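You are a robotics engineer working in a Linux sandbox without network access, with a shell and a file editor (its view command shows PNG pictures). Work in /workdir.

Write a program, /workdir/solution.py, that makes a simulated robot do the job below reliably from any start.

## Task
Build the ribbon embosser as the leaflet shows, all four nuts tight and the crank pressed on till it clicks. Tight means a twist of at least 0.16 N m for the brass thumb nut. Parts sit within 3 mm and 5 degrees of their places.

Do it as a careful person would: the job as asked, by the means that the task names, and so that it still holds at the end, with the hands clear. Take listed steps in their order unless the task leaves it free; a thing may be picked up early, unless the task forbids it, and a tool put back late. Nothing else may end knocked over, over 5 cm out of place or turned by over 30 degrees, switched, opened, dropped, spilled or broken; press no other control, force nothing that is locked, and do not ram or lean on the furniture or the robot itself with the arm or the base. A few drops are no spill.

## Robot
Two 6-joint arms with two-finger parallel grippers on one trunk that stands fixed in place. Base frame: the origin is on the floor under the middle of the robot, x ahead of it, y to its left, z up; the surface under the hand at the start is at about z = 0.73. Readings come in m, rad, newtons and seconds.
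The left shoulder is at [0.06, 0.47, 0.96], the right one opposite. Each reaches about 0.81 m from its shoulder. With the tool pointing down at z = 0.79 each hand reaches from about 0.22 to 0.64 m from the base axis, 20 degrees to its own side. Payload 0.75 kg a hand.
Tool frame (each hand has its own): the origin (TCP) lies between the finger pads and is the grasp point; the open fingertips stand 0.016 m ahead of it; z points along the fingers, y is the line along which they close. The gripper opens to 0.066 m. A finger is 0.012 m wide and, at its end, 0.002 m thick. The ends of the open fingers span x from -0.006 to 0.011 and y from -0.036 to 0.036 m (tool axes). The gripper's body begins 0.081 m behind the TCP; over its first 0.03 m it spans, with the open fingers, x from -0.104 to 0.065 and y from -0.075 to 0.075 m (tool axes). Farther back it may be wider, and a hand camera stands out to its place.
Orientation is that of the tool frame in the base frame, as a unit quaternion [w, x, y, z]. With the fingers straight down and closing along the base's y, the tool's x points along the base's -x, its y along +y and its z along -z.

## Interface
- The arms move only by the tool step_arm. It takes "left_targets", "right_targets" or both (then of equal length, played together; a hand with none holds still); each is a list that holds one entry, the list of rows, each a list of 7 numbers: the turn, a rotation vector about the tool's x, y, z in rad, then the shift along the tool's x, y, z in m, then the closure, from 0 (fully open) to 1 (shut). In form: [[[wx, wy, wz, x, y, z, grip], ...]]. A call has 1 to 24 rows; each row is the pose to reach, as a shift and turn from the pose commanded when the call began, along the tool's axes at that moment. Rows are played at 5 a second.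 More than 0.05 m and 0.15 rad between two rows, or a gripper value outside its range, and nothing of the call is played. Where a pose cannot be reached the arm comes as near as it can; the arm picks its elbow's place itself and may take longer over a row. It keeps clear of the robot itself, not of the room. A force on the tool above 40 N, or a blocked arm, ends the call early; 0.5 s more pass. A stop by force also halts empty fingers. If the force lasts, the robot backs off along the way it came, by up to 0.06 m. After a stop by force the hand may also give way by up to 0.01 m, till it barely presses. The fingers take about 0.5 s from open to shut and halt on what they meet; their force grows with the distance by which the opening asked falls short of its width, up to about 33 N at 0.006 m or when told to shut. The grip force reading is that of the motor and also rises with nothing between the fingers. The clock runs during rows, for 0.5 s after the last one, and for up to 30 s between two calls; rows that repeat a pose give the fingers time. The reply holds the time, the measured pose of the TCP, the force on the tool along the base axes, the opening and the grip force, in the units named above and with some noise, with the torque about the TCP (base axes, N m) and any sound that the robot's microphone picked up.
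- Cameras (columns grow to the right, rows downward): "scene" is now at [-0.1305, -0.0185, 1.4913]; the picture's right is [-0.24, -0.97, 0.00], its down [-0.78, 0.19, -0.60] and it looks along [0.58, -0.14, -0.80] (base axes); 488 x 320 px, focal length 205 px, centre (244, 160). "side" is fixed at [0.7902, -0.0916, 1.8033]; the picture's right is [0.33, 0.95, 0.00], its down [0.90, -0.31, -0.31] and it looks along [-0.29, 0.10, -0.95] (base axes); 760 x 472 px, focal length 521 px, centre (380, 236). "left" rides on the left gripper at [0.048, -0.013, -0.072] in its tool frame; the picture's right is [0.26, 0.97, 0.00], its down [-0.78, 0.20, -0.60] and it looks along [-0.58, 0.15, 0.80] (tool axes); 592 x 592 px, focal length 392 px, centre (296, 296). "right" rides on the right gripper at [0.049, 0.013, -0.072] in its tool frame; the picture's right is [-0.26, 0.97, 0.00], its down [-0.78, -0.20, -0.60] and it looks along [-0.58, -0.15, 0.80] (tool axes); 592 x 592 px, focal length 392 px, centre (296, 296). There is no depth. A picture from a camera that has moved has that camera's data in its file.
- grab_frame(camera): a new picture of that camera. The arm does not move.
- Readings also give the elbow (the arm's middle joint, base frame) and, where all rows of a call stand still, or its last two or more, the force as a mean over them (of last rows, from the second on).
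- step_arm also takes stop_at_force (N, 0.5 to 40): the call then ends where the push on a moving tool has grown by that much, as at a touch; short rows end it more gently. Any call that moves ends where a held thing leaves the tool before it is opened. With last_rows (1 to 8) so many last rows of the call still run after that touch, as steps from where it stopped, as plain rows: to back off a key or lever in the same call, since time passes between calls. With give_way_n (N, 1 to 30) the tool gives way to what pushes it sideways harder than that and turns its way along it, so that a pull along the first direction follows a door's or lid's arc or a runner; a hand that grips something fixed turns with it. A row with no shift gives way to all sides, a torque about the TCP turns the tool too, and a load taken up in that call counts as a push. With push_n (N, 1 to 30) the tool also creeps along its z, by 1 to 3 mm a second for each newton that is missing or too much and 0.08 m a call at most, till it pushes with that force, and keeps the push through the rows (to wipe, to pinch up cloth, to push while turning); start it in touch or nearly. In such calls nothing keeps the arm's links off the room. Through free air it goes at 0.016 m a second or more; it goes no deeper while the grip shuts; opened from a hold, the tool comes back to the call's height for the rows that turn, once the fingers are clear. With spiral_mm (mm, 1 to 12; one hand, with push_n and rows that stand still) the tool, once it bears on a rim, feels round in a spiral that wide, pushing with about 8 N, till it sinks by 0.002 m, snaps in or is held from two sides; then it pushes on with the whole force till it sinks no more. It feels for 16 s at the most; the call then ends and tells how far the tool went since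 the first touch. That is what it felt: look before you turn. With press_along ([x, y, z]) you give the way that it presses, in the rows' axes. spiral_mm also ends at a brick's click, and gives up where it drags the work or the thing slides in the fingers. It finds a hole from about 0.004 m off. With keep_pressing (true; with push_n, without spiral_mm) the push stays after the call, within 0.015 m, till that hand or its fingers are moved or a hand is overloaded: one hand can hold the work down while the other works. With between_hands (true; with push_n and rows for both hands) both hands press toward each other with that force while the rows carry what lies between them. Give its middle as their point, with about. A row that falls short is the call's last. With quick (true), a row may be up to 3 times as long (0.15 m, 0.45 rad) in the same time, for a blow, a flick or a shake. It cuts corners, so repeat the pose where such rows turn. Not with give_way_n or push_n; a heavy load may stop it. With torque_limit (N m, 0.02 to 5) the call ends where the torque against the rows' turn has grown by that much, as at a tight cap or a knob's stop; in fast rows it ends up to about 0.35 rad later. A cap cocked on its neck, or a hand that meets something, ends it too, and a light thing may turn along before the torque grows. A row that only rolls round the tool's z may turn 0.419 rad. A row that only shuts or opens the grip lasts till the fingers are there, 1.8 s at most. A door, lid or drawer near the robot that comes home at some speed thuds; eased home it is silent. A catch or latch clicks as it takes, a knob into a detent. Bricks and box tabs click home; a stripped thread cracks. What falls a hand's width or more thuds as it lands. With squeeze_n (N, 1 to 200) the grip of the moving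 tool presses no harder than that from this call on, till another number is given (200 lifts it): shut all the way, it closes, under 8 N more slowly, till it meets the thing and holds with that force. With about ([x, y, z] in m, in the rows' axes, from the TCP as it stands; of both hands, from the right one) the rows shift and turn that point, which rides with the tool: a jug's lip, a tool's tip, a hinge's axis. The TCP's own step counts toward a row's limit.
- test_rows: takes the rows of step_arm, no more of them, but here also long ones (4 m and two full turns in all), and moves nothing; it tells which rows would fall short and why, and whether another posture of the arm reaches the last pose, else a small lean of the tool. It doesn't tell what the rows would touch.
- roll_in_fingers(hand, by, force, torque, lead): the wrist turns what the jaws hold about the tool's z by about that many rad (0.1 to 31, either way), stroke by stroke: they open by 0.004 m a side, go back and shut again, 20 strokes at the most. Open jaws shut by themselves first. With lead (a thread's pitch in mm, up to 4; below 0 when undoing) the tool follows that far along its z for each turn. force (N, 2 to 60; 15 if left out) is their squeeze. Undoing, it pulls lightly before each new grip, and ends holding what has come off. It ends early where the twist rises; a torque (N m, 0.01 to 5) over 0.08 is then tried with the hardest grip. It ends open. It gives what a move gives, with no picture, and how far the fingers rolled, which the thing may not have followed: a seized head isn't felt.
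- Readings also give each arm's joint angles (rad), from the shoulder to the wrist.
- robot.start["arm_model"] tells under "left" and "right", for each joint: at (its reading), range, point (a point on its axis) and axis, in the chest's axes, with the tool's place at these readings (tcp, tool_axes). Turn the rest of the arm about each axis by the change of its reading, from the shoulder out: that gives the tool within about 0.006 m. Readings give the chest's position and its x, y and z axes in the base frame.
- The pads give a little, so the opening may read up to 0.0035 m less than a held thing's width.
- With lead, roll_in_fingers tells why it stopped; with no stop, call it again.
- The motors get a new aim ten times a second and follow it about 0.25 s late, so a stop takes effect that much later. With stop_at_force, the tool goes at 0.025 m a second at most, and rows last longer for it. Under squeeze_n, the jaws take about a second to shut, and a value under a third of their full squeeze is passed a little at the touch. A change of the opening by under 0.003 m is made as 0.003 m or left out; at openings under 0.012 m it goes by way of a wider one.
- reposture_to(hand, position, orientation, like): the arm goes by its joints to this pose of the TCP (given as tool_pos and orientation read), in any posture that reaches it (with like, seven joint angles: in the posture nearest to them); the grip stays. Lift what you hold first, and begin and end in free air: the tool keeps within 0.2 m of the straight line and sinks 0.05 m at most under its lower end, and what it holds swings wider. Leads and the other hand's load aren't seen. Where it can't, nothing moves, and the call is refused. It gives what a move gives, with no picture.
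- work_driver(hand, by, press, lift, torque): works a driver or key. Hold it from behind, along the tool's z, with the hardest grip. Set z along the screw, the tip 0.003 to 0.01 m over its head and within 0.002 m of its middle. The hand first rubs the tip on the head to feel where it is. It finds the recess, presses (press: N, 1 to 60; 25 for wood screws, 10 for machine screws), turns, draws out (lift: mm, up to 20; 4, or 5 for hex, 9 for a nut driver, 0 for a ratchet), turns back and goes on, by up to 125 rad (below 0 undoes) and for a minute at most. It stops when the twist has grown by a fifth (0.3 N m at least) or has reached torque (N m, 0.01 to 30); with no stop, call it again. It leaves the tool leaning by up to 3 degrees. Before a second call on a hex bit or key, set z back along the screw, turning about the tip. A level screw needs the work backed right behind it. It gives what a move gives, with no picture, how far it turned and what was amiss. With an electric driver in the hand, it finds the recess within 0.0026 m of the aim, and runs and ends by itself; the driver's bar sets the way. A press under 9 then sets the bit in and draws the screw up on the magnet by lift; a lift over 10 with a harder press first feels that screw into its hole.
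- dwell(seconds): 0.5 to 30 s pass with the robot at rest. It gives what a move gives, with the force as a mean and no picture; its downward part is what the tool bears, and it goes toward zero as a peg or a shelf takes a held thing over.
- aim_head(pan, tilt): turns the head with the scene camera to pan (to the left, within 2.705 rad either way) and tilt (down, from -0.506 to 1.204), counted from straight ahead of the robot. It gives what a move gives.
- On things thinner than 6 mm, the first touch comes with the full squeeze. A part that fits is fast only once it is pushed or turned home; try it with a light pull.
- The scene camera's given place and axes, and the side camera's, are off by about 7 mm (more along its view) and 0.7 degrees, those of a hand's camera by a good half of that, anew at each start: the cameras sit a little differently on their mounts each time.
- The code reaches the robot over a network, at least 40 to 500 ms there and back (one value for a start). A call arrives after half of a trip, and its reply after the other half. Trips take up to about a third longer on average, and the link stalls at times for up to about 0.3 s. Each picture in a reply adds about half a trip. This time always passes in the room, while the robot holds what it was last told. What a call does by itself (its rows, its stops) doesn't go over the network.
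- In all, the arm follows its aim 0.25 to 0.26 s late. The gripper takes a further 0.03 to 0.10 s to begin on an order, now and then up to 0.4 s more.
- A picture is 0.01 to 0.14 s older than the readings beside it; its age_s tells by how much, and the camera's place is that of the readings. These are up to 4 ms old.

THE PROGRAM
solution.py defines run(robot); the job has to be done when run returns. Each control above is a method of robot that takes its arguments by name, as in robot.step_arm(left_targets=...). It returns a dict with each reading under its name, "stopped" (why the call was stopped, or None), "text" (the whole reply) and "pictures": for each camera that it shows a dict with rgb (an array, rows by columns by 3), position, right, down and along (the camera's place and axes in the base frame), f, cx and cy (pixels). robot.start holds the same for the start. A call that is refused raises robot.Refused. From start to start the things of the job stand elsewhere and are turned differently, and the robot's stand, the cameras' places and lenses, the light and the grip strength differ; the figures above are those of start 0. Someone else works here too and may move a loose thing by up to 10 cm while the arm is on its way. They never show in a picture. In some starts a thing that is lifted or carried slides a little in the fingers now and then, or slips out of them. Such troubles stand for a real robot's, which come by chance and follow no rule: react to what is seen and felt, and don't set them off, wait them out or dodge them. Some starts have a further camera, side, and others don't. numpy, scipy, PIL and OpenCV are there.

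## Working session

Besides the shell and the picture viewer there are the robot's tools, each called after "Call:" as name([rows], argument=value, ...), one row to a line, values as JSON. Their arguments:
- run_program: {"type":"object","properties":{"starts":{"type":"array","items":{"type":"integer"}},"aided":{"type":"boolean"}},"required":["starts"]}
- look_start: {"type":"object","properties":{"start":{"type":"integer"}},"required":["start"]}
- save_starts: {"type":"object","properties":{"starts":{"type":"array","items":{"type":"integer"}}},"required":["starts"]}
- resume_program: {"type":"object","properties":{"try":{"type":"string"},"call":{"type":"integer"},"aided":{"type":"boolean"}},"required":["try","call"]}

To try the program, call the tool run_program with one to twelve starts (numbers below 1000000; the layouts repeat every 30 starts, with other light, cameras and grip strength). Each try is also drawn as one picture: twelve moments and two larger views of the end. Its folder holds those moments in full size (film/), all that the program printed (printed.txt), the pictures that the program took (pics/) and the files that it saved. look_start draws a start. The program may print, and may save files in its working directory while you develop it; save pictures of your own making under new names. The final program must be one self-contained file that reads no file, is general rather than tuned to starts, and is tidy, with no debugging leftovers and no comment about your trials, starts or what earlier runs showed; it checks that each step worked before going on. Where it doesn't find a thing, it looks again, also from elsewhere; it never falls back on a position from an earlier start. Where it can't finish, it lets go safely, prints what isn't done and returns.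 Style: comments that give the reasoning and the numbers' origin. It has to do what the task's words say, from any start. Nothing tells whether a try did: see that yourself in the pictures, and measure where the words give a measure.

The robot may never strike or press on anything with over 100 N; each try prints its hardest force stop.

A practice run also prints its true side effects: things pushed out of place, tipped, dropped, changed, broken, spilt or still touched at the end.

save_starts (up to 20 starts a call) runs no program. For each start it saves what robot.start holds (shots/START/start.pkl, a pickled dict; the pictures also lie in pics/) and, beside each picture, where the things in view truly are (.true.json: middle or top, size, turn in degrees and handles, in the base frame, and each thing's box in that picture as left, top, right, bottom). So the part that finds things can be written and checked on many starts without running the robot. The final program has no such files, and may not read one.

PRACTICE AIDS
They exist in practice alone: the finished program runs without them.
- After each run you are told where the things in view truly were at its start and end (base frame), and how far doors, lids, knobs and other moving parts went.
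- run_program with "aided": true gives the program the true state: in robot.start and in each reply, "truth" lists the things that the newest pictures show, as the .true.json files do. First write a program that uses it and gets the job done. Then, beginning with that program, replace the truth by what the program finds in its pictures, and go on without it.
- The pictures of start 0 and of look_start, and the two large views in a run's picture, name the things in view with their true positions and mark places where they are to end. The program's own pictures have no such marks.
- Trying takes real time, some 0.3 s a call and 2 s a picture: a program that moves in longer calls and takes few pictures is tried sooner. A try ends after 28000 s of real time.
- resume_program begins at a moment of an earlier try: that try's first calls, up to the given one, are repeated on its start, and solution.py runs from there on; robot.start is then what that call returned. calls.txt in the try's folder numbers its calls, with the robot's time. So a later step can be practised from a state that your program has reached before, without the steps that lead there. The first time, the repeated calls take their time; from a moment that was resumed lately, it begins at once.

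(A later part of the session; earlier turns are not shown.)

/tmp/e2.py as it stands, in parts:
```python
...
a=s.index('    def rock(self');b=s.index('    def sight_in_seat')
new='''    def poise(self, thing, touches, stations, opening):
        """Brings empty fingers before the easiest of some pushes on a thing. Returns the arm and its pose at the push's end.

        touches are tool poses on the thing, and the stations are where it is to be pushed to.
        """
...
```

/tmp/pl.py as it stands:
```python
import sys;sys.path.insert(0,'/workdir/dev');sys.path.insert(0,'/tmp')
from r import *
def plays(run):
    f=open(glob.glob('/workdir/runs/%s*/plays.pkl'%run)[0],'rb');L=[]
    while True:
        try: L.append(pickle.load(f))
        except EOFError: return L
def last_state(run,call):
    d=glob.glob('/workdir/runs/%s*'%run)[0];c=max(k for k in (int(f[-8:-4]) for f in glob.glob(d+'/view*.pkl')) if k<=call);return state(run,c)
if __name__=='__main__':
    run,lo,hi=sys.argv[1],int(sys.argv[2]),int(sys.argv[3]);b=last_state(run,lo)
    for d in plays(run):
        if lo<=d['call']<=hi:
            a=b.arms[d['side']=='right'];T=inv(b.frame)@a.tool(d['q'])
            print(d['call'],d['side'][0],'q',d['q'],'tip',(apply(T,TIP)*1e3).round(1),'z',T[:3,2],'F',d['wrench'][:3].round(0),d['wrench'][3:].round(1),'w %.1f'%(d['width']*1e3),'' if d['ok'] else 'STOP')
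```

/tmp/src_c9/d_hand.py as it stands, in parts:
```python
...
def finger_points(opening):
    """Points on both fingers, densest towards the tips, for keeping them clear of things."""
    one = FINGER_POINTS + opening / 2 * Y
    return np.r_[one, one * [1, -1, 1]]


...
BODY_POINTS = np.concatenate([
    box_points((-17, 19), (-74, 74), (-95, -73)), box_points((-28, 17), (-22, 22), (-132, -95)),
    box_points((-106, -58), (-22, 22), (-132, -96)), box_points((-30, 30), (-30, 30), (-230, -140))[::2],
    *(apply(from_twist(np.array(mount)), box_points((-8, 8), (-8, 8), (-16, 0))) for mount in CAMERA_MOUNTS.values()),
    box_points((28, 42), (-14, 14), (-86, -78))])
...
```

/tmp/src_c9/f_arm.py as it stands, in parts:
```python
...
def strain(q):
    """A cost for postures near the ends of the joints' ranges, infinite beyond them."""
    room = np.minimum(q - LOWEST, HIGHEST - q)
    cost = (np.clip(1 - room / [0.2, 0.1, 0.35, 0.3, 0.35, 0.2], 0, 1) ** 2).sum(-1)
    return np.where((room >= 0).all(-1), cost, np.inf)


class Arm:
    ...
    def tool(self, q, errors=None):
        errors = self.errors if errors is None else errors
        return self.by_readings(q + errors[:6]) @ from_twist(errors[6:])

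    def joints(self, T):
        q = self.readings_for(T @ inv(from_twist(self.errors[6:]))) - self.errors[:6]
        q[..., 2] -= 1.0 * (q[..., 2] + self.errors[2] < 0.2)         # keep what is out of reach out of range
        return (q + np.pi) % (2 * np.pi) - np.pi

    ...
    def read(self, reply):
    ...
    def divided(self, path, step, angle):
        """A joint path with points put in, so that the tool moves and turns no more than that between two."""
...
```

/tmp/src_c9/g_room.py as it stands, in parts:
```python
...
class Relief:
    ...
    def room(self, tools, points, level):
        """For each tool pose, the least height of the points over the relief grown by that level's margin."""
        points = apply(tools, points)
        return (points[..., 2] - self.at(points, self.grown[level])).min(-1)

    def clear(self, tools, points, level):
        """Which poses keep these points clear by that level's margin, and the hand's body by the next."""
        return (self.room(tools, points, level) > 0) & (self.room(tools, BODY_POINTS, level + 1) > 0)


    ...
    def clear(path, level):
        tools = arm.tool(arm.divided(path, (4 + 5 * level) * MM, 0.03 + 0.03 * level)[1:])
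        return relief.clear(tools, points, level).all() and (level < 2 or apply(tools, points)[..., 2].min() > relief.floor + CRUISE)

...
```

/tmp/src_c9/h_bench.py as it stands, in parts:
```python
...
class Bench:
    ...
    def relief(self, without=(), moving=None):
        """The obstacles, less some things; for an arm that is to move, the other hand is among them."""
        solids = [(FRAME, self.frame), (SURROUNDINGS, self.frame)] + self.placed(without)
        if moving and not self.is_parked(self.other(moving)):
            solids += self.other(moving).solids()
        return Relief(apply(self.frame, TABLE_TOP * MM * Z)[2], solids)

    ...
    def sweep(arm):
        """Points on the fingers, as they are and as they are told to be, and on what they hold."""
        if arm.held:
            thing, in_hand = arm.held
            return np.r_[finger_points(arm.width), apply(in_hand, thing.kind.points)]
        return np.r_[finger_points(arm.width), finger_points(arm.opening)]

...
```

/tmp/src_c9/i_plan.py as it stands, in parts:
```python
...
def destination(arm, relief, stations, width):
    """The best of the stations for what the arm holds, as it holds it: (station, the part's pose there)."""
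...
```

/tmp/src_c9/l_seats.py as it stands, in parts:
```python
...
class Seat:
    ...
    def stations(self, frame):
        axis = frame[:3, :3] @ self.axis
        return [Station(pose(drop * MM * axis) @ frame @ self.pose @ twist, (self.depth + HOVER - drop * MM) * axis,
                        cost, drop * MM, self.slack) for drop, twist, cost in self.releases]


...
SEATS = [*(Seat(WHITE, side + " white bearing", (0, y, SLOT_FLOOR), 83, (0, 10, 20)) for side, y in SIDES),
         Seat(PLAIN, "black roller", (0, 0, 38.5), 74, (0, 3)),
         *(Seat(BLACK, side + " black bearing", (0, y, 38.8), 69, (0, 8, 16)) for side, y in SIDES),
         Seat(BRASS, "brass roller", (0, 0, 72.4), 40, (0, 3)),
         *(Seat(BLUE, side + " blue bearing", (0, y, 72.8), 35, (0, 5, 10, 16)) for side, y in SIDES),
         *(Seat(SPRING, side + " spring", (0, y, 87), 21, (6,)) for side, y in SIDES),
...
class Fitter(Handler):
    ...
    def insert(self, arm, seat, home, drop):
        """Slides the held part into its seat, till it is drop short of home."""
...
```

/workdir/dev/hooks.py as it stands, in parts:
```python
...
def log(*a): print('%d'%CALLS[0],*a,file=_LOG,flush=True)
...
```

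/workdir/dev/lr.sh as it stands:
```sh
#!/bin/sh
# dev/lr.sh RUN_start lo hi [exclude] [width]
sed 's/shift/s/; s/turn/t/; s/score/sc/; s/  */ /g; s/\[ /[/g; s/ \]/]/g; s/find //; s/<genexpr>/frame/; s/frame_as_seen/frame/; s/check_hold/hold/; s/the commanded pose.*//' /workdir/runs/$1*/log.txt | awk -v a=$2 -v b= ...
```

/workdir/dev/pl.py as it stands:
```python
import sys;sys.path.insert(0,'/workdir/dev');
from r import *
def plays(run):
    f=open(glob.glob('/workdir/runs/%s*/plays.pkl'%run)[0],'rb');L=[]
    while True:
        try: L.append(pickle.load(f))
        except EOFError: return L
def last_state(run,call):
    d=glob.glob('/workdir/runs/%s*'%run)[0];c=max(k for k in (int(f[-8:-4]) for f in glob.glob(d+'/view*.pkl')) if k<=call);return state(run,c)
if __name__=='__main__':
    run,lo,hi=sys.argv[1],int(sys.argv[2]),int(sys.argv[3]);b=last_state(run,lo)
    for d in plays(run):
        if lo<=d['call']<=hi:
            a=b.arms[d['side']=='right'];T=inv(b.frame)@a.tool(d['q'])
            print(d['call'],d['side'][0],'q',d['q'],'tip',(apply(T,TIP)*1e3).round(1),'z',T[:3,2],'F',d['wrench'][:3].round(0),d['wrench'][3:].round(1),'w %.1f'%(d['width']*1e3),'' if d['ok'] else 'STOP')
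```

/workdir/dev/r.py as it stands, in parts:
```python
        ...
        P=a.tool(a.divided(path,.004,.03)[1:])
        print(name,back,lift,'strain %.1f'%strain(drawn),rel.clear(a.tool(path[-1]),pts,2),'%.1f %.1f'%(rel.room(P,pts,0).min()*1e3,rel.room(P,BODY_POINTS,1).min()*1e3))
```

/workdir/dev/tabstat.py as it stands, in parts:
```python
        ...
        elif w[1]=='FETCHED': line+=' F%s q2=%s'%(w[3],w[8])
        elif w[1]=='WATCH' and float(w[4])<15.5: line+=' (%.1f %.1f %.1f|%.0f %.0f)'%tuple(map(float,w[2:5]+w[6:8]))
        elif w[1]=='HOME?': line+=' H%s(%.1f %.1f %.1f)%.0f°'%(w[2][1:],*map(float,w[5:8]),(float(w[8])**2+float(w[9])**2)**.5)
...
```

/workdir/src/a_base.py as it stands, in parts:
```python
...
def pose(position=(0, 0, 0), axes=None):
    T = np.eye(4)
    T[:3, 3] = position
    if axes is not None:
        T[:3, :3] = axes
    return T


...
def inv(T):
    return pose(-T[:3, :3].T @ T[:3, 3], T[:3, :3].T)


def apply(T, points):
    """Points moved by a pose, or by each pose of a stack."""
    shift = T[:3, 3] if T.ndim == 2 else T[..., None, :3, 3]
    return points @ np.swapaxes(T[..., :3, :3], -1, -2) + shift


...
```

Call:
run_program(starts=[330,352,357])

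```text
start 330: the program ran to its end; ended at 2866 s after 1134 calls; force stops 0; side effects: none; picture: runs/034_start330/film.png
truly, at the start (base frame, m): white lower bearing middle [0.371, 0.243, 0.746], turned -80.0 degrees; black middle bearing middle [0.404, 0.342, 0.742], turned 154.0 degrees; blue upper bearing middle [0.454, 0.139, 0.752], turned -11.0 degrees; red buffer spring middle [0.377, 0.113, 0.749], turned -141.0 degrees; bridge bar middle [0.529, -0.128, 0.744], turned 164.0 degrees; feed table middle [0.607, -0.377, 0.755], turned 92.0 degrees; white lower bearing middle [0.508, 0.213, 0.746], turned -84.0 degrees; black middle bearing middle [0.454, 0.306, 0.756], turned -100.0 degrees; blue upper bearing middle [0.511, 0.336, 0.747], turned -110.0 degrees; red buffer spring middle [0.358, -0.195, 0.749], turned -10.0 degrees; bridge bar middle [0.536, -0.323, 0.744], turned 8.0 degrees; feed table middle [0.677, -0.366, 0.748], turned 159.0 degrees; black plain roller middle [0.551, 0.212, 0.756], turned 0.0 degrees; brass pattern roller middle [0.636, 0.201, 0.756], turned 0.0 degrees; brass thumb nut middle [0.389, 0.008, 0.745], turned -83.0 degrees; brass thumb nut middle [0.398, -0.268, 0.745], turned 88.0 degrees
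truly, at the end (base frame, m): white lower bearing middle [0.557, -0.061, 0.772], turned -90.0 degrees; black middle bearing middle [0.558, -0.063, 0.796], turned 90.0 degrees; blue upper bearing middle [0.558, 0.062, 0.826], turned 90.0 degrees; red buffer spring middle [0.558, 0.063, 0.838], turned 23.0 degrees; bridge bar middle [0.558, -0.061, 0.853], turned 90.0 degrees; feed table middle [0.605, -0.373, 0.755], turned 94.0 degrees; white lower bearing middle [0.558, 0.062, 0.772], turned -90.0 degrees; black middle bearing middle [0.559, 0.062, 0.796], turned 90.0 degrees; blue upper bearing middle [0.558, -0.062, 0.826], turned -90.0 degrees; red buffer spring middle [0.558, -0.062, 0.838], turned -144.0 degrees; bridge bar middle [0.559, 0.061, 0.853], turned 90.0 degrees; feed table middle [0.677, -0.366, 0.748], turned 159.0 degrees; black plain roller middle [0.558, 0.0, 0.778], turned 0.0 degrees; brass pattern roller middle [0.559, -0.012, 0.812], turned 0.0 degrees; brass thumb nut middle [0.582, 0.062, 0.865], turned -25.0 degrees; brass thumb nut middle [0.534, -0.062, 0.865], turned 156.0 degrees
black roller: the black plain roller isn't seen in the fingers
far feed table: no free way for the right arm
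far feed table: no free way for the right arm
far feed table: no free way for the right arm
far feed table: no free way for the right arm
far feed table: no free way for the right arm
far feed table: no free way for the right arm
far feed table: no free way for the right arm
FAILED the far feed table can't be fitted

start 352: the program ran to its end; ended at 2945 s after 1307 calls; force stops 2, the hardest at 40 N; side effects: none; picture: runs/034_start352/film.png
truly, at the start (base frame, m): white lower bearing middle [0.391, 0.38, 0.743], turned -123.0 degrees; black middle bearing middle [0.456, 0.083, 0.756], turned -33.0 degrees; blue upper bearing middle [0.495, 0.356, 0.752], turned -94.0 degrees; red buffer spring middle [0.509, 0.29, 0.749], turned -79.0 degrees; bridge bar middle [0.369, 0.084, 0.744], turned -11.0 degrees; feed table middle [0.647, -0.105, 0.764], turned -90.0 degrees; white lower bearing middle [0.702, 0.329, 0.746], turned 83.0 degrees; black middle bearing middle [0.359, 0.303, 0.756], turned 180.0 degrees; blue upper bearing middle [0.35, 0.23, 0.752], turned -16.0 degrees; red buffer spring middle [0.406, 0.314, 0.749], turned -91.0 degrees; bridge bar middle [0.397, 0.156, 0.744], turned 83.0 degrees; feed table middle [0.716, -0.254, 0.764], turned -72.0 degrees; black plain roller middle [0.551, 0.262, 0.756], turned 0.0 degrees; brass pattern roller middle [0.636, 0.251, 0.756], turned 0.0 degrees; brass thumb nut middle [0.461, -0.122, 0.745], turned -126.0 degrees; brass thumb nut middle [0.371, -0.259, 0.745], turned -61.0 degrees
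truly, at the end (base frame, m): white lower bearing middle [0.558, -0.011, 0.772], turned -90.0 degrees; black middle bearing middle [0.557, -0.012, 0.796], turned -90.0 degrees; blue upper bearing middle [0.557, -0.012, 0.826], turned 90.0 degrees; red buffer spring middle [0.558, 0.113, 0.838], turned 83.0 degrees; bridge bar middle [0.558, 0.111, 0.853], turned -90.0 degrees; feed table middle [0.604, 0.05, 0.776], turned -90.0 degrees; white lower bearing middle [0.557, 0.113, 0.772], turned 90.0 degrees; black middle bearing middle [0.558, 0.113, 0.796], turned -90.0 degrees; blue upper bearing middle [0.558, 0.113, 0.826], turned -90.0 degrees; red buffer spring middle [0.558, -0.012, 0.837], turned 55.0 degrees; bridge bar middle [0.559, -0.011, 0.853], turned 90.0 degrees; feed table middle [0.512, 0.049, 0.776], turned -90.0 degrees; black plain roller middle [0.558, 0.05, 0.778], turned 0.0 degrees; brass pattern roller middle [0.557, 0.04, 0.812], turned -1.0 degrees; brass thumb nut middle [0.582, -0.012, 0.865], turned -92.0 degrees; brass thumb nut middle [0.534, 0.112, 0.865], turned 34.0 degrees
right black bearing: the black middle bearing is no longer where it was
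brass roller: the left arm: stopped in row 7 (left hand): the force on the tool passed its limit at 40 N (the readings are from after the stop); the commanded pose is now the measured one
brass roller: the left arm: stopped in row 2 (left hand): the force on the tool passed its limit at 40 N (the readings are from after the stop); the commanded pose is now the measured one
left spring: the left spring doesn't find its peg
near left nut: the right arm: stopped in row 7 (right hand): the held thing left the tool; the commanded pose is now the measured one

start 357: the program ran to its end; ended at 892 s after 393 calls; force stops 7, the hardest at 40 N; side effects: none; picture: runs/034_start357/film.png
truly, at the start (base frame, m): white lower bearing middle [0.578, 0.168, 0.746], turned 66.0 degrees; black middle bearing middle [0.35, 0.087, 0.756], turned 110.0 degrees; blue upper bearing middle [0.44, -0.319, 0.752], turned -73.0 degrees; red buffer spring middle [0.504, 0.055, 0.749], turned 40.0 degrees; bridge bar middle [0.461, -0.071, 0.744], turned 4.0 degrees; feed table middle [0.672, -0.529, 0.748], turned -178.0 degrees; white lower bearing middle [0.497, 0.143, 0.746], turned -122.0 degrees; black middle bearing middle [0.389, -0.127, 0.756], turned 103.0 degrees; blue upper bearing middle [0.442, 0.122, 0.752], turned -139.0 degrees; red buffer spring middle [0.493, -0.439, 0.749], turned 8.0 degrees; bridge bar middle [0.383, -0.024, 0.744], turned -45.0 degrees; feed table middle [0.657, -0.383, 0.764], turned 7.0 degrees; black plain roller middle [0.551, 0.062, 0.756], turned 0.0 degrees; brass pattern roller middle [0.636, 0.051, 0.756], turned 0.0 degrees; brass thumb nut middle [0.353, -0.273, 0.745], turned -176.0 degrees; brass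 thumb nut middle [0.352, -0.378, 0.745], turned 169.0 degrees
truly, at the end (base frame, m): white lower bearing middle [0.558, -0.211, 0.772], turned -90.0 degrees; black middle bearing middle [0.558, -0.212, 0.796], turned 90.0 degrees; blue upper bearing middle [0.44, -0.319, 0.752], turned -73.0 degrees; red buffer spring middle [0.504, 0.055, 0.749], turned 40.0 degrees; bridge bar middle [0.461, -0.071, 0.744], turned 4.0 degrees; feed table middle [0.672, -0.529, 0.748], turned -178.0 degrees; white lower bearing middle [0.558, -0.087, 0.772], turned -90.0 degrees; blue upper bearing middle [0.386, 0.122, 0.752], turned -133.0 degrees; red buffer spring middle [0.493, -0.439, 0.749], turned 8.0 degrees; bridge bar middle [0.383, -0.024, 0.744], turned -45.0 degrees; feed table middle [0.657, -0.383, 0.764], turned 6.0 degrees; black plain roller middle [0.558, -0.15, 0.778], turned 0.0 degrees; brass pattern roller middle [0.637, 0.034, 0.756], turned -2.0 degrees; brass thumb nut middle [0.353, -0.273, 0.745], turned -176.0 degrees; brass thumb nut middle [0.352, -0.378, 0.745], turned 169.0 degrees; brass thumb nut middle [0.511, -0.294, 0.745], turned 150.0 degrees
brass roller: the left arm: stopped in row 5 (left hand): the force on the tool passed its limit at 40 N (the readings are from after the stop); the commanded pose is now the measured one
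brass roller: the left arm: stopped in row 5 (left hand): the force on the tool passed its limit at 40 N (the readings are from after the stop); the commanded pose is now the measured one
brass roller: the left arm: stopped in row 4 (left hand): the force on the tool passed its limit at 40 N (the readings are from after the stop); the commanded pose is now the measured one
brass roller: the left arm: stopped in row 4 (left hand): the force on the tool passed its limit at 40 N (the readings are from after the stop); the commanded pose is now the measured one
brass roller: the left arm: stopped in row 6 (left hand): the force on the tool passed its limit at 40 N (the readings are from after the stop); the commanded pose is now the measured one
brass roller: the left arm: stopped in row 6 (left hand): the force on the tool passed its limit at 40 N (the readings are from after the stop); the commanded pose is now the measured one
brass roller: the left arm: stopped in row 4 (left hand): the force on the tool passed its limit at 40 N (the readings are from after the stop); the commanded pose is now the measured one
FAILED the brass roller can't be fitted
```

```bash
cd /workdir; export OMP_NUM_THREADS=1; grep -n "brass\|TROUBLE" runs/034_start357/log.txt | head -8 | cut -c1-160; c=$(grep -m1 "PLAN brass" runs/034_start357/log.txt | cut -d' ' -f1); dev/lr.sh 034_start357 $c $((c+32)) "zzz" 170; python3 dev/pl.py 034_start357 $c $((c+32)) | cut -c1-200
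```

```text
22:74 SURVEY 19 [('red spr', -64, -289, 9, 18), ('crank', 2, -219, 9, 17), ('thumb n', -46, -144, 4, 22), ('feed ta', 100, -233, 28, 18), ('blue up', -117, -169
166:261 PLAN brass pattern roller [ 79.03 210.61  14.09] left grip 17 [-185.51    7.92   16.13]
171:270 TROUBLE the left arm: stopped in row 5 (left hand): the force on the tool passed its limit at 40 N (the readings are from after the stop); the commanded
175:284 SURVEY 19 [('brass p', 79, 209, 14, 7)]
176:284 PLAN brass pattern roller [ 79.19 208.82  14.19] left grip 16 [-154.49   47.92   16.13]
181:294 TROUBLE the left arm: stopped in row 5 (left hand): the force on the tool passed its limit at 40 N (the readings are from after the stop); the commanded
185:309 SURVEY 19 [('brass p', 80, 208, 15, 10)]
186:309 PLAN brass pattern roller [ 79.78 207.58  14.64] left grip 50 [-170.51    4.08   16.13]
261 frame sc 0.57 n 885 s [0.29 0.35 -0.13] t [0.01 -0.01 -0.02]
261 HOME? 0.61 n 130 [0.33 -0.05 0.47] [-0.05 0.19 0.77]
261 DONE right black bearing t 577
261 SAVED job 261
261 PLAN brass pattern roller [79.03 210.61 14.09] left grip 17 [-185.51 7.92 16.13]
264 refit sc 0.66 n 335 s [-0.74 0.31 1.06] t [0.02 -0.01 -0.08]
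266 refit sc 0.62 n 302 s [-0.17 0. 0.09] t [-0.01 0. 0.08]
269 grip width 33.3 force 33.3 miss [0.46 0.85 -0.] lean 36
270 TROUBLE the left arm: stopped in row 5 (left hand): the force on the tool passed its limit at 40 N (the readings are from after the stop); 
271 grip width 33.3 force 32.7 miss [-3.08 4.34 1.58] lean 37
279 follow_mat sc 0.54 n 1311 s [0.9 0.25 -0.01] t [0. -0.01 0.11]
279 MAT [556.09 -148.73 738.75] False
284 SURVEY 19 [('brass p', 79, 209, 14, 7)]
284 PLAN brass pattern roller [79.19 208.82 14.19] left grip 16 [-154.49 47.92 16.13]
287 refit sc 0.60 n 361 s [-0.28 -0.43 1.57] t [0.1 0.01 -0.02]
289 refit sc 0.60 n 355 s [-0.12 0.13 0.06] t [-0.01 -0. -0.]
293 grip width 33.3 force 32.6 miss [0.51 -0.33 0.29] lean 36
262 r q [ 0.03 -0.36  2.03  0.02  1.47  0.01] tip [-249.9 -308.8  277.2] z [ 0.01  0.   -1.  ] F [8. 1. 2.] [-0.1 -0.2 -0. ] w 43.5 
263 l q [-0.5   0.93  1.07 -0.49  0.6  -1.64] tip [ 61.  252.   55.5] z [ 0.33 -0.5  -0.81] F [-13.   6.   3.] [ 0.2  0.2 -0.2] w 40.0 
265 l q [-0.51  1.03  0.94 -0.46  0.62 -1.69] tip [ 72.2 240.   33. ] z [ 0.33 -0.49 -0.81] F [-16.   8.   3.] [-0.1 -0.2  0.2] w 40.0 
267 l q [-0.52  1.09  0.87 -0.45  0.63 -1.71] tip [ 74.6 231.3  19.4] z [ 0.33 -0.49 -0.81] F [-15.   8.   4.] [ 0.  -0.1  0. ] w 40.0 
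268 l q [-0.52  1.14  0.81 -0.44  0.64 -1.73] tip [ 79.6 226.3  12.5] z [ 0.33 -0.49 -0.8 ] F [-17.  10.   4.] [-0.2 -0.2  0.1] w 40.0 
269 l q [-0.52  1.14  0.8  -0.43  0.64 -1.74] tip [ 80.1 226.6  12.6] z [ 0.33 -0.49 -0.81] F [-16.   9.   4.] [-0.2 -0.3  0.2] w 33.3 
270 l q [-0.52  1.13  0.8  -0.43  0.65 -1.74] tip [ 79.8 227.5  13.1] z [ 0.33 -0.49 -0.81] F [-3.  2.  0.] [ 0.1  0.1 -0. ] w 33.3 STOP
271 l q [-0.52  1.13  0.8  -0.43  0.64 -1.75] tip [ 82.9 225.6  17.7] z [ 0.34 -0.5  -0.8 ] F [  3.  -1. -10.] [ 0.2 -0.  -0. ] w 33.3 
272 l q [-0.52  1.13  0.8  -0.43  0.63 -1.74] tip [ 84.  224.7  18. ] z [ 0.35 -0.5  -0.79] F [ 26. -14. -14.] [ 0.3  0.2 -0.1] w 33.3 
273 l q [-0.53  1.12  0.8  -0.43  0.63 -1.74] tip [ 86.1 222.1  29.6] z [ 0.36 -0.51 -0.79] F [ 7. -3. -6.] [-0.   0.1  0. ] w 54.4 
274 l q [-0.5   0.89  1.08 -0.5   0.57 -1.65] tip [ 70.2 248.8  84.1] z [ 0.38 -0.51 -0.77] F [ 18. -10.  -6.] [ 0.2  0.3 -0.2] w 54.4 
275 l q [-0.5   0.87  1.08 -0.5   0.57 -1.65] tip [ 73.2 248.1  94.7] z [ 0.39 -0.52 -0.76] F [14. -8. -5.] [ 0.2  0.2 -0.2] w 54.4 
277 l q [-0.05 -0.35  2.03  0.02  1.44 -0.07] tip [-245.6  609.8  273.8] z [ 0.  0. -1.] F [ 8. -2.  2.] [-0.1 -0.3  0. ] w 54.4 
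278 r q [0.28 0.26 1.75 0.91 0.86 0.57] tip [-64.8 -55.6 217.7] z [ 0.21  0.67 -0.71] F [-9. -3.  0.] [-0.1  0.1  0.2] w 65.6 
280 r q [ 0.04 -0.35  2.03  0.01  1.47  0.02] tip [-249.3 -308.7  275.9] z [ 0. -0. -1.] F [8. 1. 2.] [ 0.1 -0.2 -0. ] w 65.6 
281 l q [-0.34  0.65  1.11 -0.66  1.14 -0.84] tip [ 10.4 311.8 196.9] z [ 0.05 -0.62 -0.78] F [-14.   5.  -0.] [ 0.2  0.2 -0.2] w 65.9 
283 l q [-0.72  0.78  0.85 -0.09  0.93 -2.08] tip [ -2.9 167.1 188.3] z [ 0.34 -0.41 -0.85] F [-14.  12.  -2.] [-0.   0.1 -0. ] w 65.9 
286 l q [-0.51  0.94  1.04 -0.45  0.62  1.45] tip [ 63.1 255.4  52.6] z [ 0.33 -0.49 -0.81] F [-2.  1.  4.] [ 0.1  0.1 -0.1] w 40.0 
288 l q [-0.53  1.04  0.9  -0.42  0.64  1.4 ] tip [ 72.2 236.9  34.7] z [ 0.33 -0.49 -0.8 ] F [-16.   9.   3.] [-0.2 -0.2  0.1] w 40.0 
290 l q [-0.53  1.11  0.82 -0.4   0.66  1.38] tip [ 76.8 229.9  20.2] z [ 0.33 -0.49 -0.81] F [-16.  10.   4.] [ 0.  -0.1 -0. ] w 40.0 
291 l q [-0.54  1.15  0.76 -0.39  0.67  1.36] tip [ 80.2 224.   14.6] z [ 0.34 -0.49 -0.8 ] F [-18.  10.   4.] [-0.2 -0.2  0.1] w 40.0 
292 l q [-0.54  1.15  0.75 -0.39  0.67  1.36] tip [ 80.3 223.8  14.1] z [ 0.34 -0.49 -0.8 ] F [-18.  10.   3.] [-0.2 -0.2  0.1] w 40.0 
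293 l q [-0.54  1.15  0.75 -0.39  0.67  1.36] tip [ 80.  223.5  13.7] z [ 0.33 -0.49 -0.8 ] F [-18.  10.   5.] [-0.3 -0.2  0.1] w 33.3 
```

```bash
cd /workdir; export OMP_NUM_THREADS=1; cat > dev/fstat.py <<'EOF'
import sys;sys.path.insert(0,'/workdir/dev')
from pl import *
for run in sorted(sum((glob.glob('/workdir/runs/%s_start*'%r) for r in sys.argv[1:]),[])):
    r=os.path.basename(run);P=plays(r);L=open(run+'/log.txt').read().split('\n')
    stops={int(l.split()[0]) for l in L if 'TROUBLE' in l and 'force on the tool' in l}
    ret=[(np.linalg.norm(p['wrench'][:2])*0.3*np.sin((p['q'][2]-.196)/2),p['q'][2]) for p in P if p['push'][1]<-.9 and p['push'][2]>.9 and p['q'][2]<1.25 and p['ok'] and not p['held']]
    ret=np.array(ret+[(0,9)])
    print(r,'n',len(ret),'tau med %.1f p90 %.1f'%(np.median(ret[:,0]),np.percentile(ret[:,0],90)),'min q2 %.2f held %.2f'%(min(p['q'][2] for p in P),min(p['q'][2] for p in P if p['held'])),'maxF %.0f'%max(np.linalg.norm(p['wrench'][:3]) for p in P),
      'stops',['%d %.2f%s'%(p['call'],p['q'][2],'h'*p['held']) for p in P if p['call'] in stops and not p['ok']])
EOF
python3 dev/fstat.py 031 034; grep -h "PLAN brass" runs/03[14]_start*/log.txt | cut -c1-110; c=$(grep -m1 "PLAN brass" runs/034_start352/log.txt | cut -d' ' -f1); python3 dev/pl.py 034_start352 $c $((c+75)) | cut -c1-170 | grep "w 33"
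```

```text
031_start300 n 54 tau med 2.4 p90 2.7 min q2 0.57 held 0.59 maxF 37 stops ['400 0.94h', '439 0.97h']
031_start302 n 35 tau med 2.3 p90 2.6 min q2 0.41 held 0.65 maxF 30 stops []
031_start305 n 111 tau med 2.1 p90 2.7 min q2 0.41 held 0.53 maxF 33 stops ['616 0.87']
031_start306 n 52 tau med 2.4 p90 2.7 min q2 0.55 held 0.60 maxF 31 stops []
031_start313 n 49 tau med 2.4 p90 2.7 min q2 0.54 held 0.55 maxF 36 stops []
031_start317 n 59 tau med 2.6 p90 2.9 min q2 0.54 held 0.57 maxF 32 stops []
031_start320 n 51 tau med 2.1 p90 2.5 min q2 0.46 held 0.46 maxF 33 stops ['100 1.15h', '969 0.97', '972 0.99', '973 1.02', '974 1.05', '987 1.81h']
031_start322 n 20 tau med 2.4 p90 2.7 min q2 0.55 held 0.64 maxF 40 stops ['237 0.71h', '259 0.85h', '473 0.74h']
031_start326 n 80 tau med 2.1 p90 2.5 min q2 0.41 held 0.49 maxF 29 stops []
031_start327 n 21 tau med 2.5 p90 2.6 min q2 0.60 held 0.69 maxF 29 stops ['275 0.96h', '297 0.93h', '318 0.80h', '338 0.73h']
034_start330 n 94 tau med 2.6 p90 3.1 min q2 0.54 held 0.60 maxF 32 stops []
034_start352 n 88 tau med 2.5 p90 2.9 min q2 0.58 held 0.66 maxF 33 stops ['274 0.69h', '275 0.71h']
034_start357 n 17 tau med 2.5 p90 2.6 min q2 0.58 held 0.63 maxF 39 stops ['270 0.80h', '294 0.76h', '318 0.66h', '340 0.76h', '362 0.68h', '384 0.68h', '386 0.68h']
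251 PLAN brass pattern roller [ 79.08 209.64  15.81] left grip 27 goal 0
230 PLAN brass pattern roller [ 79.78 211.    15.17] left grip 25 goal 0
226 PLAN brass pattern roller [ 79.55 210.05  14.65] left grip 31 goal 0
241 PLAN brass pattern roller [ 79.91 210.45  14.98] left grip 25 goal 0
246 PLAN brass pattern roller [ 77.29 210.61  13.74] left grip 27 goal 1
280 PLAN brass pattern roller [ 79.05 210.16  16.18] left grip 27 goal 0
274 PLAN brass pattern roller [ 78.94 209.98  15.23] left grip 25 goal 0
224 PLAN brass pattern roller [ 78.52 211.05  14.69] left grip 31 goal 0
248 PLAN brass pattern roller [ 77.54 205.07  14.6 ] left grip 25 goal 0
270 PLAN brass pattern roller [ 78.67 199.49  14.77] left grip 31 goal 0
221 PLAN brass pattern roller [ 79.03 210.67  14.48] left grip 31 goal 0
263 PLAN brass pattern roller [ 78.68 210.32  15.13] left grip 17 [-185.51    7.92   16.13]
286 PLAN brass pattern roller [ 78.83 208.73  14.41] left grip 16 [-154.49   47.92   16.13]
308 PLAN brass pattern roller [ 79.08 203.53  13.67] left grip 17 [-185.51    7.92   16.13]
329 PLAN brass pattern roller [ 78.41 200.98  14.66] left grip 16 [-154.49   47.92   16.13]
272 PLAN brass pattern roller [ 79.27 210.41  15.02] left grip 29 goal 0
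261 PLAN brass pattern roller [ 79.27 211.34  14.92] left grip 31 goal 0
290 PLAN brass pattern roller [ 77.68 211.9   15.47] left grip 25 goal 0
261 PLAN brass pattern roller [ 79.03 210.61  14.09] left grip 17 [-185.51    7.92   16.13]
284 PLAN brass pattern roller [ 79.19 208.82  14.19] left grip 16 [-154.49   47.92   16.13]
309 PLAN brass pattern roller [ 79.78 207.58  14.64] left grip 50 [-170.51    4.08   16.13]
332 PLAN brass pattern roller [ 80.93 202.77  14.63] left grip 17 [-185.51    7.92   16.13]
354 PLAN brass pattern roller [ 81.41 200.01  15.1 ] left grip 17 [-185.51    7.92   16.13]
376 PLAN brass pattern roller [ 80.55 198.19  14.53] left grip 17 [-185.51    7.92   16.13]
271 l q [-0.38  1.11  0.73  0.1   1.16 -2.  ] tip [ 79.6 215.5   6.9] z [ 0.13  0.   -0.99] F [21. -9. -0.] [-0.1  0.3  0. ] w 33.3 
272 l q [-0.38  1.08  0.71  0.11  1.21 -1.99] tip [ 79.6 216.2  29.5] z [ 0.13  0.   -0.99] F [  8.  -3. -10.] [-0.  -0.2 -0. ] w 33.3 
274 l q [-0.39  1.03  0.69  0.14  1.27 -2.04] tip [ 81.3 212.4  65.3] z [ 0.16  0.03 -0.99] F [-16.   6.  -3.] [ 0.1 -0.2 -0. ] w 33.3 STOP
275 l q [-0.4   1.03  0.71  0.14  1.25 -2.04] tip [ 79.1 209.1  60.2] z [ 0.16  0.03 -0.99] F [-10.   4.  -2.] [-0.1 -0.1 -0. ] w 33.3 STOP
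276 l q [-0.4   1.03  0.7   0.14  1.25 -2.04] tip [ 80.2 208.9  60.9] z [ 0.16  0.03 -0.99] F [  5.  -2. -11.] [-0.1 -0.2  0. ] w 33.3 
277 l q [-0.4   1.03  0.7   0.15  1.25 -2.04] tip [ 82.6 209.2  63.7] z [ 0.17  0.03 -0.98] F [11. -4. -5.] [0.1 0.2 0. ] w 33.3 
279 l q [-0.37  1.07  0.7   0.1   1.22 -1.99] tip [ 82.5 214.1  37.2] z [ 0.14 -0.01 -0.99] F [-23.   9.  -0.] [-0.  -0.2 -0. ] w 33.3 
280 l q [-0.37  1.1   0.74  0.11  1.15 -1.99] tip [ 81.8 215.4  10.8] z [ 0.15 -0.   -0.99] F [ 3. -1.  0.] [0.1 0.3 0. ] w 33.3 
298 l q [-0.32  1.05  0.87 -0.09  1.03 -1.85] tip [ 79.7 211.9   7.7] z [ 0.14 -0.17 -0.97] F [-6.  2.  4.] [ 0.   0.3 -0. ] w 33.3 
299 l q [-0.32  1.01  0.85 -0.09  1.07 -1.86] tip [ 80.3 210.   30.5] z [ 0.15 -0.17 -0.97] F [  4.  -1. -12.] [-0.  -0.2  0. ] w 33.3 
301 l q [-0.79  0.81  1.01  0.36  0.79 -2.5 ] tip [  4.9  -6.1 128.3] z [ 0.51 -0.19 -0.84] F [ 1. -1.  2.] [0.3 0.2 0.1] w 33.3 
303 l q [-0.79  0.82  1.02  0.36  0.79 -2.51] tip [  5.8  -1.4 117.5] z [ 0.5  -0.18 -0.85] F [-2.  1.  1.] [ 0.  -0.  -0.1] w 33.3 
305 l q [-0.79  0.83  1.02  0.36  0.78 -2.51] tip [  5.5  -1.  112. ] z [ 0.5  -0.17 -0.85] F [-1.  2.  0.] [0.2 0.  0. ] w 33.3 
306 l q [-0.79  0.83  1.02  0.36  0.79 -2.5 ] tip [  5.3  -0.7 110.8] z [ 0.49 -0.17 -0.85] F [-2.  2.  0.] [-0.1 -0.2 -0.1] w 33.3 
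307 l q [-0.79  0.85  1.02  0.37  0.78 -2.51] tip [  5.2  -0.8 102.3] z [ 0.49 -0.17 -0.85] F [1. 0. 1.] [0.2 0.2 0.1] w 33.3 
308 l q [-0.79  0.86  1.03  0.38  0.75 -2.52] tip [ 5.1 -0.7 91.9] z [ 0.49 -0.17 -0.85] F [ 0. -0.  1.] [0.2 0.2 0.1] w 33.3 
309 l q [-0.79  0.9   1.05  0.4   0.71 -2.56] tip [ 3.7 -1.6 67.4] z [ 0.49 -0.17 -0.85] F [-4.  3.  0.] [0.1 0.2 0.1] w 33.3 
```

```bash
cd /workdir; export OMP_NUM_THREADS=1; grep -n "TROUBLE\|PLAN feed\|MAT\|DONE" runs/034_start330/log.txt | cut -c1-140 | tail -32 | head -22;  grep "TROUBLE\|MAT\|DONE" runs/034_start352/log.txt | cut -c1-140
```

```text
241:369 DONE right blue bearing t 858
269:406 DONE left spring t 934
298:444 DONE right spring t 1008
329:485 DONE left bridge bar t 1088
350:511 DONE right bridge bar t 1143
431:636 DONE far left nut t 1461
434:638 MAT [560.42  -3.   740.93] False
508:741 TROUBLE the left arm: stopped in row 4 (left hand): the held thing left the tool; the commanded pose is now the measured one
517:758 DONE near left nut t 1792
598:876 DONE far right nut t 2079
679:991 DONE near right nut t 2363
681:991 PLAN feed table [  49.72 -376.6    20.37] right grip 378 goal 5
687:1001 TROUBLE no free way for the right arm
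690:1008 MAT [560.42  -3.   740.93] False
692:1012 PLAN feed table [  50.43 -376.74   21.45] right grip 378 goal 5
698:1021 TROUBLE no free way for the right arm
701:1028 MAT [560.42  -3.   740.93] False
703:1032 PLAN feed table [  51.56 -375.4    20.92] right grip 378 goal 5
709:1041 TROUBLE no free way for the right arm
712:1048 MAT [560.42  -3.   740.93] False
714:1055 PLAN feed table [  51.51 -377.83   20.6 ] right grip 378 goal 5
720:1064 TROUBLE no free way for the right arm
98 DONE left white bearing t 257
144 DONE right white bearing t 345
172 DONE black roller t 395
201 DONE left black bearing t 446
205 TROUBLE the black middle bearing is no longer where it was
209 MAT [559.36  49.64 740.26] False
261 DONE right black bearing t 588
274 TROUBLE the left arm: stopped in row 7 (left hand): the force on the tool passed its limit at 40 N (the readings are from after the stop
275 TROUBLE the left arm: stopped in row 2 (left hand): the force on the tool passed its limit at 40 N (the readings are from after the stop
285 MAT [559.36  49.64 740.26] False
312 DONE brass roller t 698
335 DONE left blue bearing t 736
378 DONE right blue bearing t 818
401 TROUBLE the left spring doesn't find its peg
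411 MAT [559.36  49.64 740.26] False
459 DONE left spring t 980
518 DONE right spring t 1095
562 DONE left bridge bar t 1166
603 DONE right bridge bar t 1246
732 DONE far left nut t 1571
734 MAT [559.36  49.64 740.26] False
746 TROUBLE the right arm: stopped in row 7 (right hand): the held thing left the tool; the commanded pose is now the measured one
752 MAT [559.36  49.64 740.26] False
878 DONE near left nut t 1986
1055 DONE far right nut t 2372
1195 DONE near right nut t 2686
1239 DONE far feed table t 2791
1267 DONE near feed table t 2850
1305 DONE crank t 2936
```

```bash
cd /workdir; export OMP_NUM_THREADS=1; dev/lr.sh 034_start330 991 1003 "zzz" 150; cat > /tmp/t6.py <<'EOF'
import sys;sys.path.insert(0,'/workdir/dev')
from pl import *
b=last_state('034_start330',1001);a=b.arms[1];goals=SEATS[16].stations(b.frame);k=a.held[0].kind
s,T=destination(a,b.relief(),goals,k.widths[378]);print(goals.index(s));tool=pose(s.way)@T@inv(a.held[1]);q=a.joints(tool);print(a.q,q,tool[:3,2])
rel=b.relief();pts=b.sweep(a);nf=len(finger_points(a.width))
print('hover room fingers %.1f part %.1f body %.1f'%tuple(1e3*rel.room(tool,P,l) for P,l in((pts[:nf],0),(pts[nf:],0),(BODY_POINTS,1))))
for name,q0 in(('in',q),):
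  for (back,rise), lift in itertools.product(((0, 0), (0.03, 0), (0.07, 0), (0, 0.04), (0, 0.08), (0.02, 0.05)), (0, 0.14, 0.25)):
    drawn = a.joints(pose(rise*Z)@a.tool(q0) @ pose(-back * Z));path = [q0, drawn, drawn - [0, lift, 0, 0, 0, 0]]
    P=a.tool(a.divided(path,.004,.03)[1:])
    print(name,back,rise,lift,'strain %.1f'%strain(drawn),rel.clear(a.tool(path[-1]),pts,2),'%.1f %.1f %.1f'%(rel.room(P,pts[:nf],0).min()*1e3,rel.room(P,pts[nf:],0).min()*1e3,rel.room(P,BODY_POINTS,1).min()*1e3))
P=apply(inv(b.frame)@tool,pts[nf:]);print(P.min(0)*1e3,P.max(0)*1e3)
EOF
python3 /tmp/t6.py
```

```text
991 DONE near right nut t 2363
991 SAVED job 991
991 PLAN feed table [49.72 -376.6 20.37] right grip 378 goal 5
993 refit sc 0.71 n 377 s [-0.37 -0.14 0.36] t [-0.25 0.24 -0.32]
995 refit sc 0.66 n 430 s [0.01 -0.21 0.04] t [0. 0.01 0.07]
999 grip width 11.2 force 31.3 miss [1.18 -0.91 0.45] lean 52
1001 hold sc 0.59 n 398 s [0.15 0.28 -0.72] t [-0.87 -0.18 0.28]
1001 hold sc 0.61 n 396 s [0.08 0.19 -0.4] t [-1.18 -0.3 0.44]
1001 TROUBLE no free way for the right arm
1002 grip width 11.2 force 31.6 miss [-2.02 1.84 -2.36] lean 51
5
[-0.16  0.91  1.29  0.99  1.08 -0.71] [ 0.46  1.14  0.92  1.41  0.77 -0.31] [ 0.24  0.89 -0.39]
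hover room fingers 45.9 part -57.1 body 26.5
in 0 0 0 strain 0.1 False 45.9 -57.1 26.5
in 0 0 0.14 strain 0.1 True 45.9 -57.1 24.6
in 0 0 0.25 strain 0.1 True 45.9 -57.1 24.8
in 0.03 0 0 strain 0.0 False 47.4 -65.9 27.9
in 0.03 0 0.14 strain 0.0 True 47.4 -65.9 27.9
in 0.03 0 0.25 strain 0.0 True 47.4 -65.9 27.9
in 0.07 0 0 strain 0.0 False 47.3 -82.2 27.9
in 0.07 0 0.14 strain 0.0 True 47.3 -82.2 27.9
in 0.07 0 0.25 strain 0.0 True 47.3 -82.2 27.9
in 0 0.04 0 strain 0.0 False 49.6 -53.5 30.1
in 0 0.04 0.14 strain 0.0 True 49.6 -53.5 30.1
in 0 0.04 0.25 strain 0.0 True 49.6 -53.5 30.1
in 0 0.08 0 strain 0.0 False 49.8 -53.3 30.3
in 0 0.08 0.14 strain 0.0 True 49.8 -53.3 30.3
in 0 0.08 0.25 strain 0.0 True 49.8 -53.3 30.3
in 0.02 0.05 0 strain 0.0 False 49.6 -55.9 30.2
in 0.02 0.05 0.14 strain 0.0 True 49.6 -55.9 30.2
in 0.02 0.05 0.25 strain 0.0 True 49.6 -55.9 30.2
[ 24.97 -49.22  32.8 ] [75.59 22.86 97.44]
```

```bash
cd /workdir; ls; wc -l src/*.py; cat dev/build.sh; ls dev
```

```text
__pycache__
dev
pics
runs
shots
solution.py
src
start0
    96 src/a_base.py
   146 src/b_solid.py
   216 src/c_view.py
    63 src/d_hand.py
   184 src/e_kit.py
   215 src/f_arm.py
    69 src/g_room.py
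   242 src/h_bench.py
   152 src/i_plan.py
   287 src/j_survey.py
   152 src/k_handling.py
   255 src/l_seats.py
   115 src/m_nuts.py
    89 src/n_crank.py
   108 src/z_run.py
  2389 total
#!/bin/sh
# dev/build.sh [tail] -> solution.py
cd /workdir; cat src/*.py "$@" > solution.py; python3 -m py_compile solution.py && echo built $(wc -l < solution.py) lines
b3.pkl
build.sh
cr1.py
ed.py
found0.pkl
found103.pkl
found137.pkl
found170.pkl
found206.pkl
found22.pkl
found238.pkl
found249.pkl
found27.pkl
found35.pkl
found66.pkl
fstat.py
h1.pkl
hand.py
hooks.py
insstat.py
lg.sh
lib0.py
load1.py
load2.py
lr.sh
mkres.py
mont.py
nutstat.py
nutstat2.py
pl.py
plot.py
r.py
resume.txt
shapes.py
smoke.py
sprstat.py
stiff.py
stuck1.py
sv.py
t_all.py
t_col.py
t_cov.py
t_d2.py
t_dbg.py
t_det.py
t_far.py
t_far2.py
t_far3.py
t_mat.py
t_miss.py
t_ov.py
t_plan.py
t_plan2.py
t_sur.py
t_tab.py
tabstat.py
tail_a.py
tail_b.py
tail_c.py
tail_e.py
tail_f.py
tail_x.py
tail_y.py
util.py
v1.py
v2.py
v3.py
v4.py
v5.py
```

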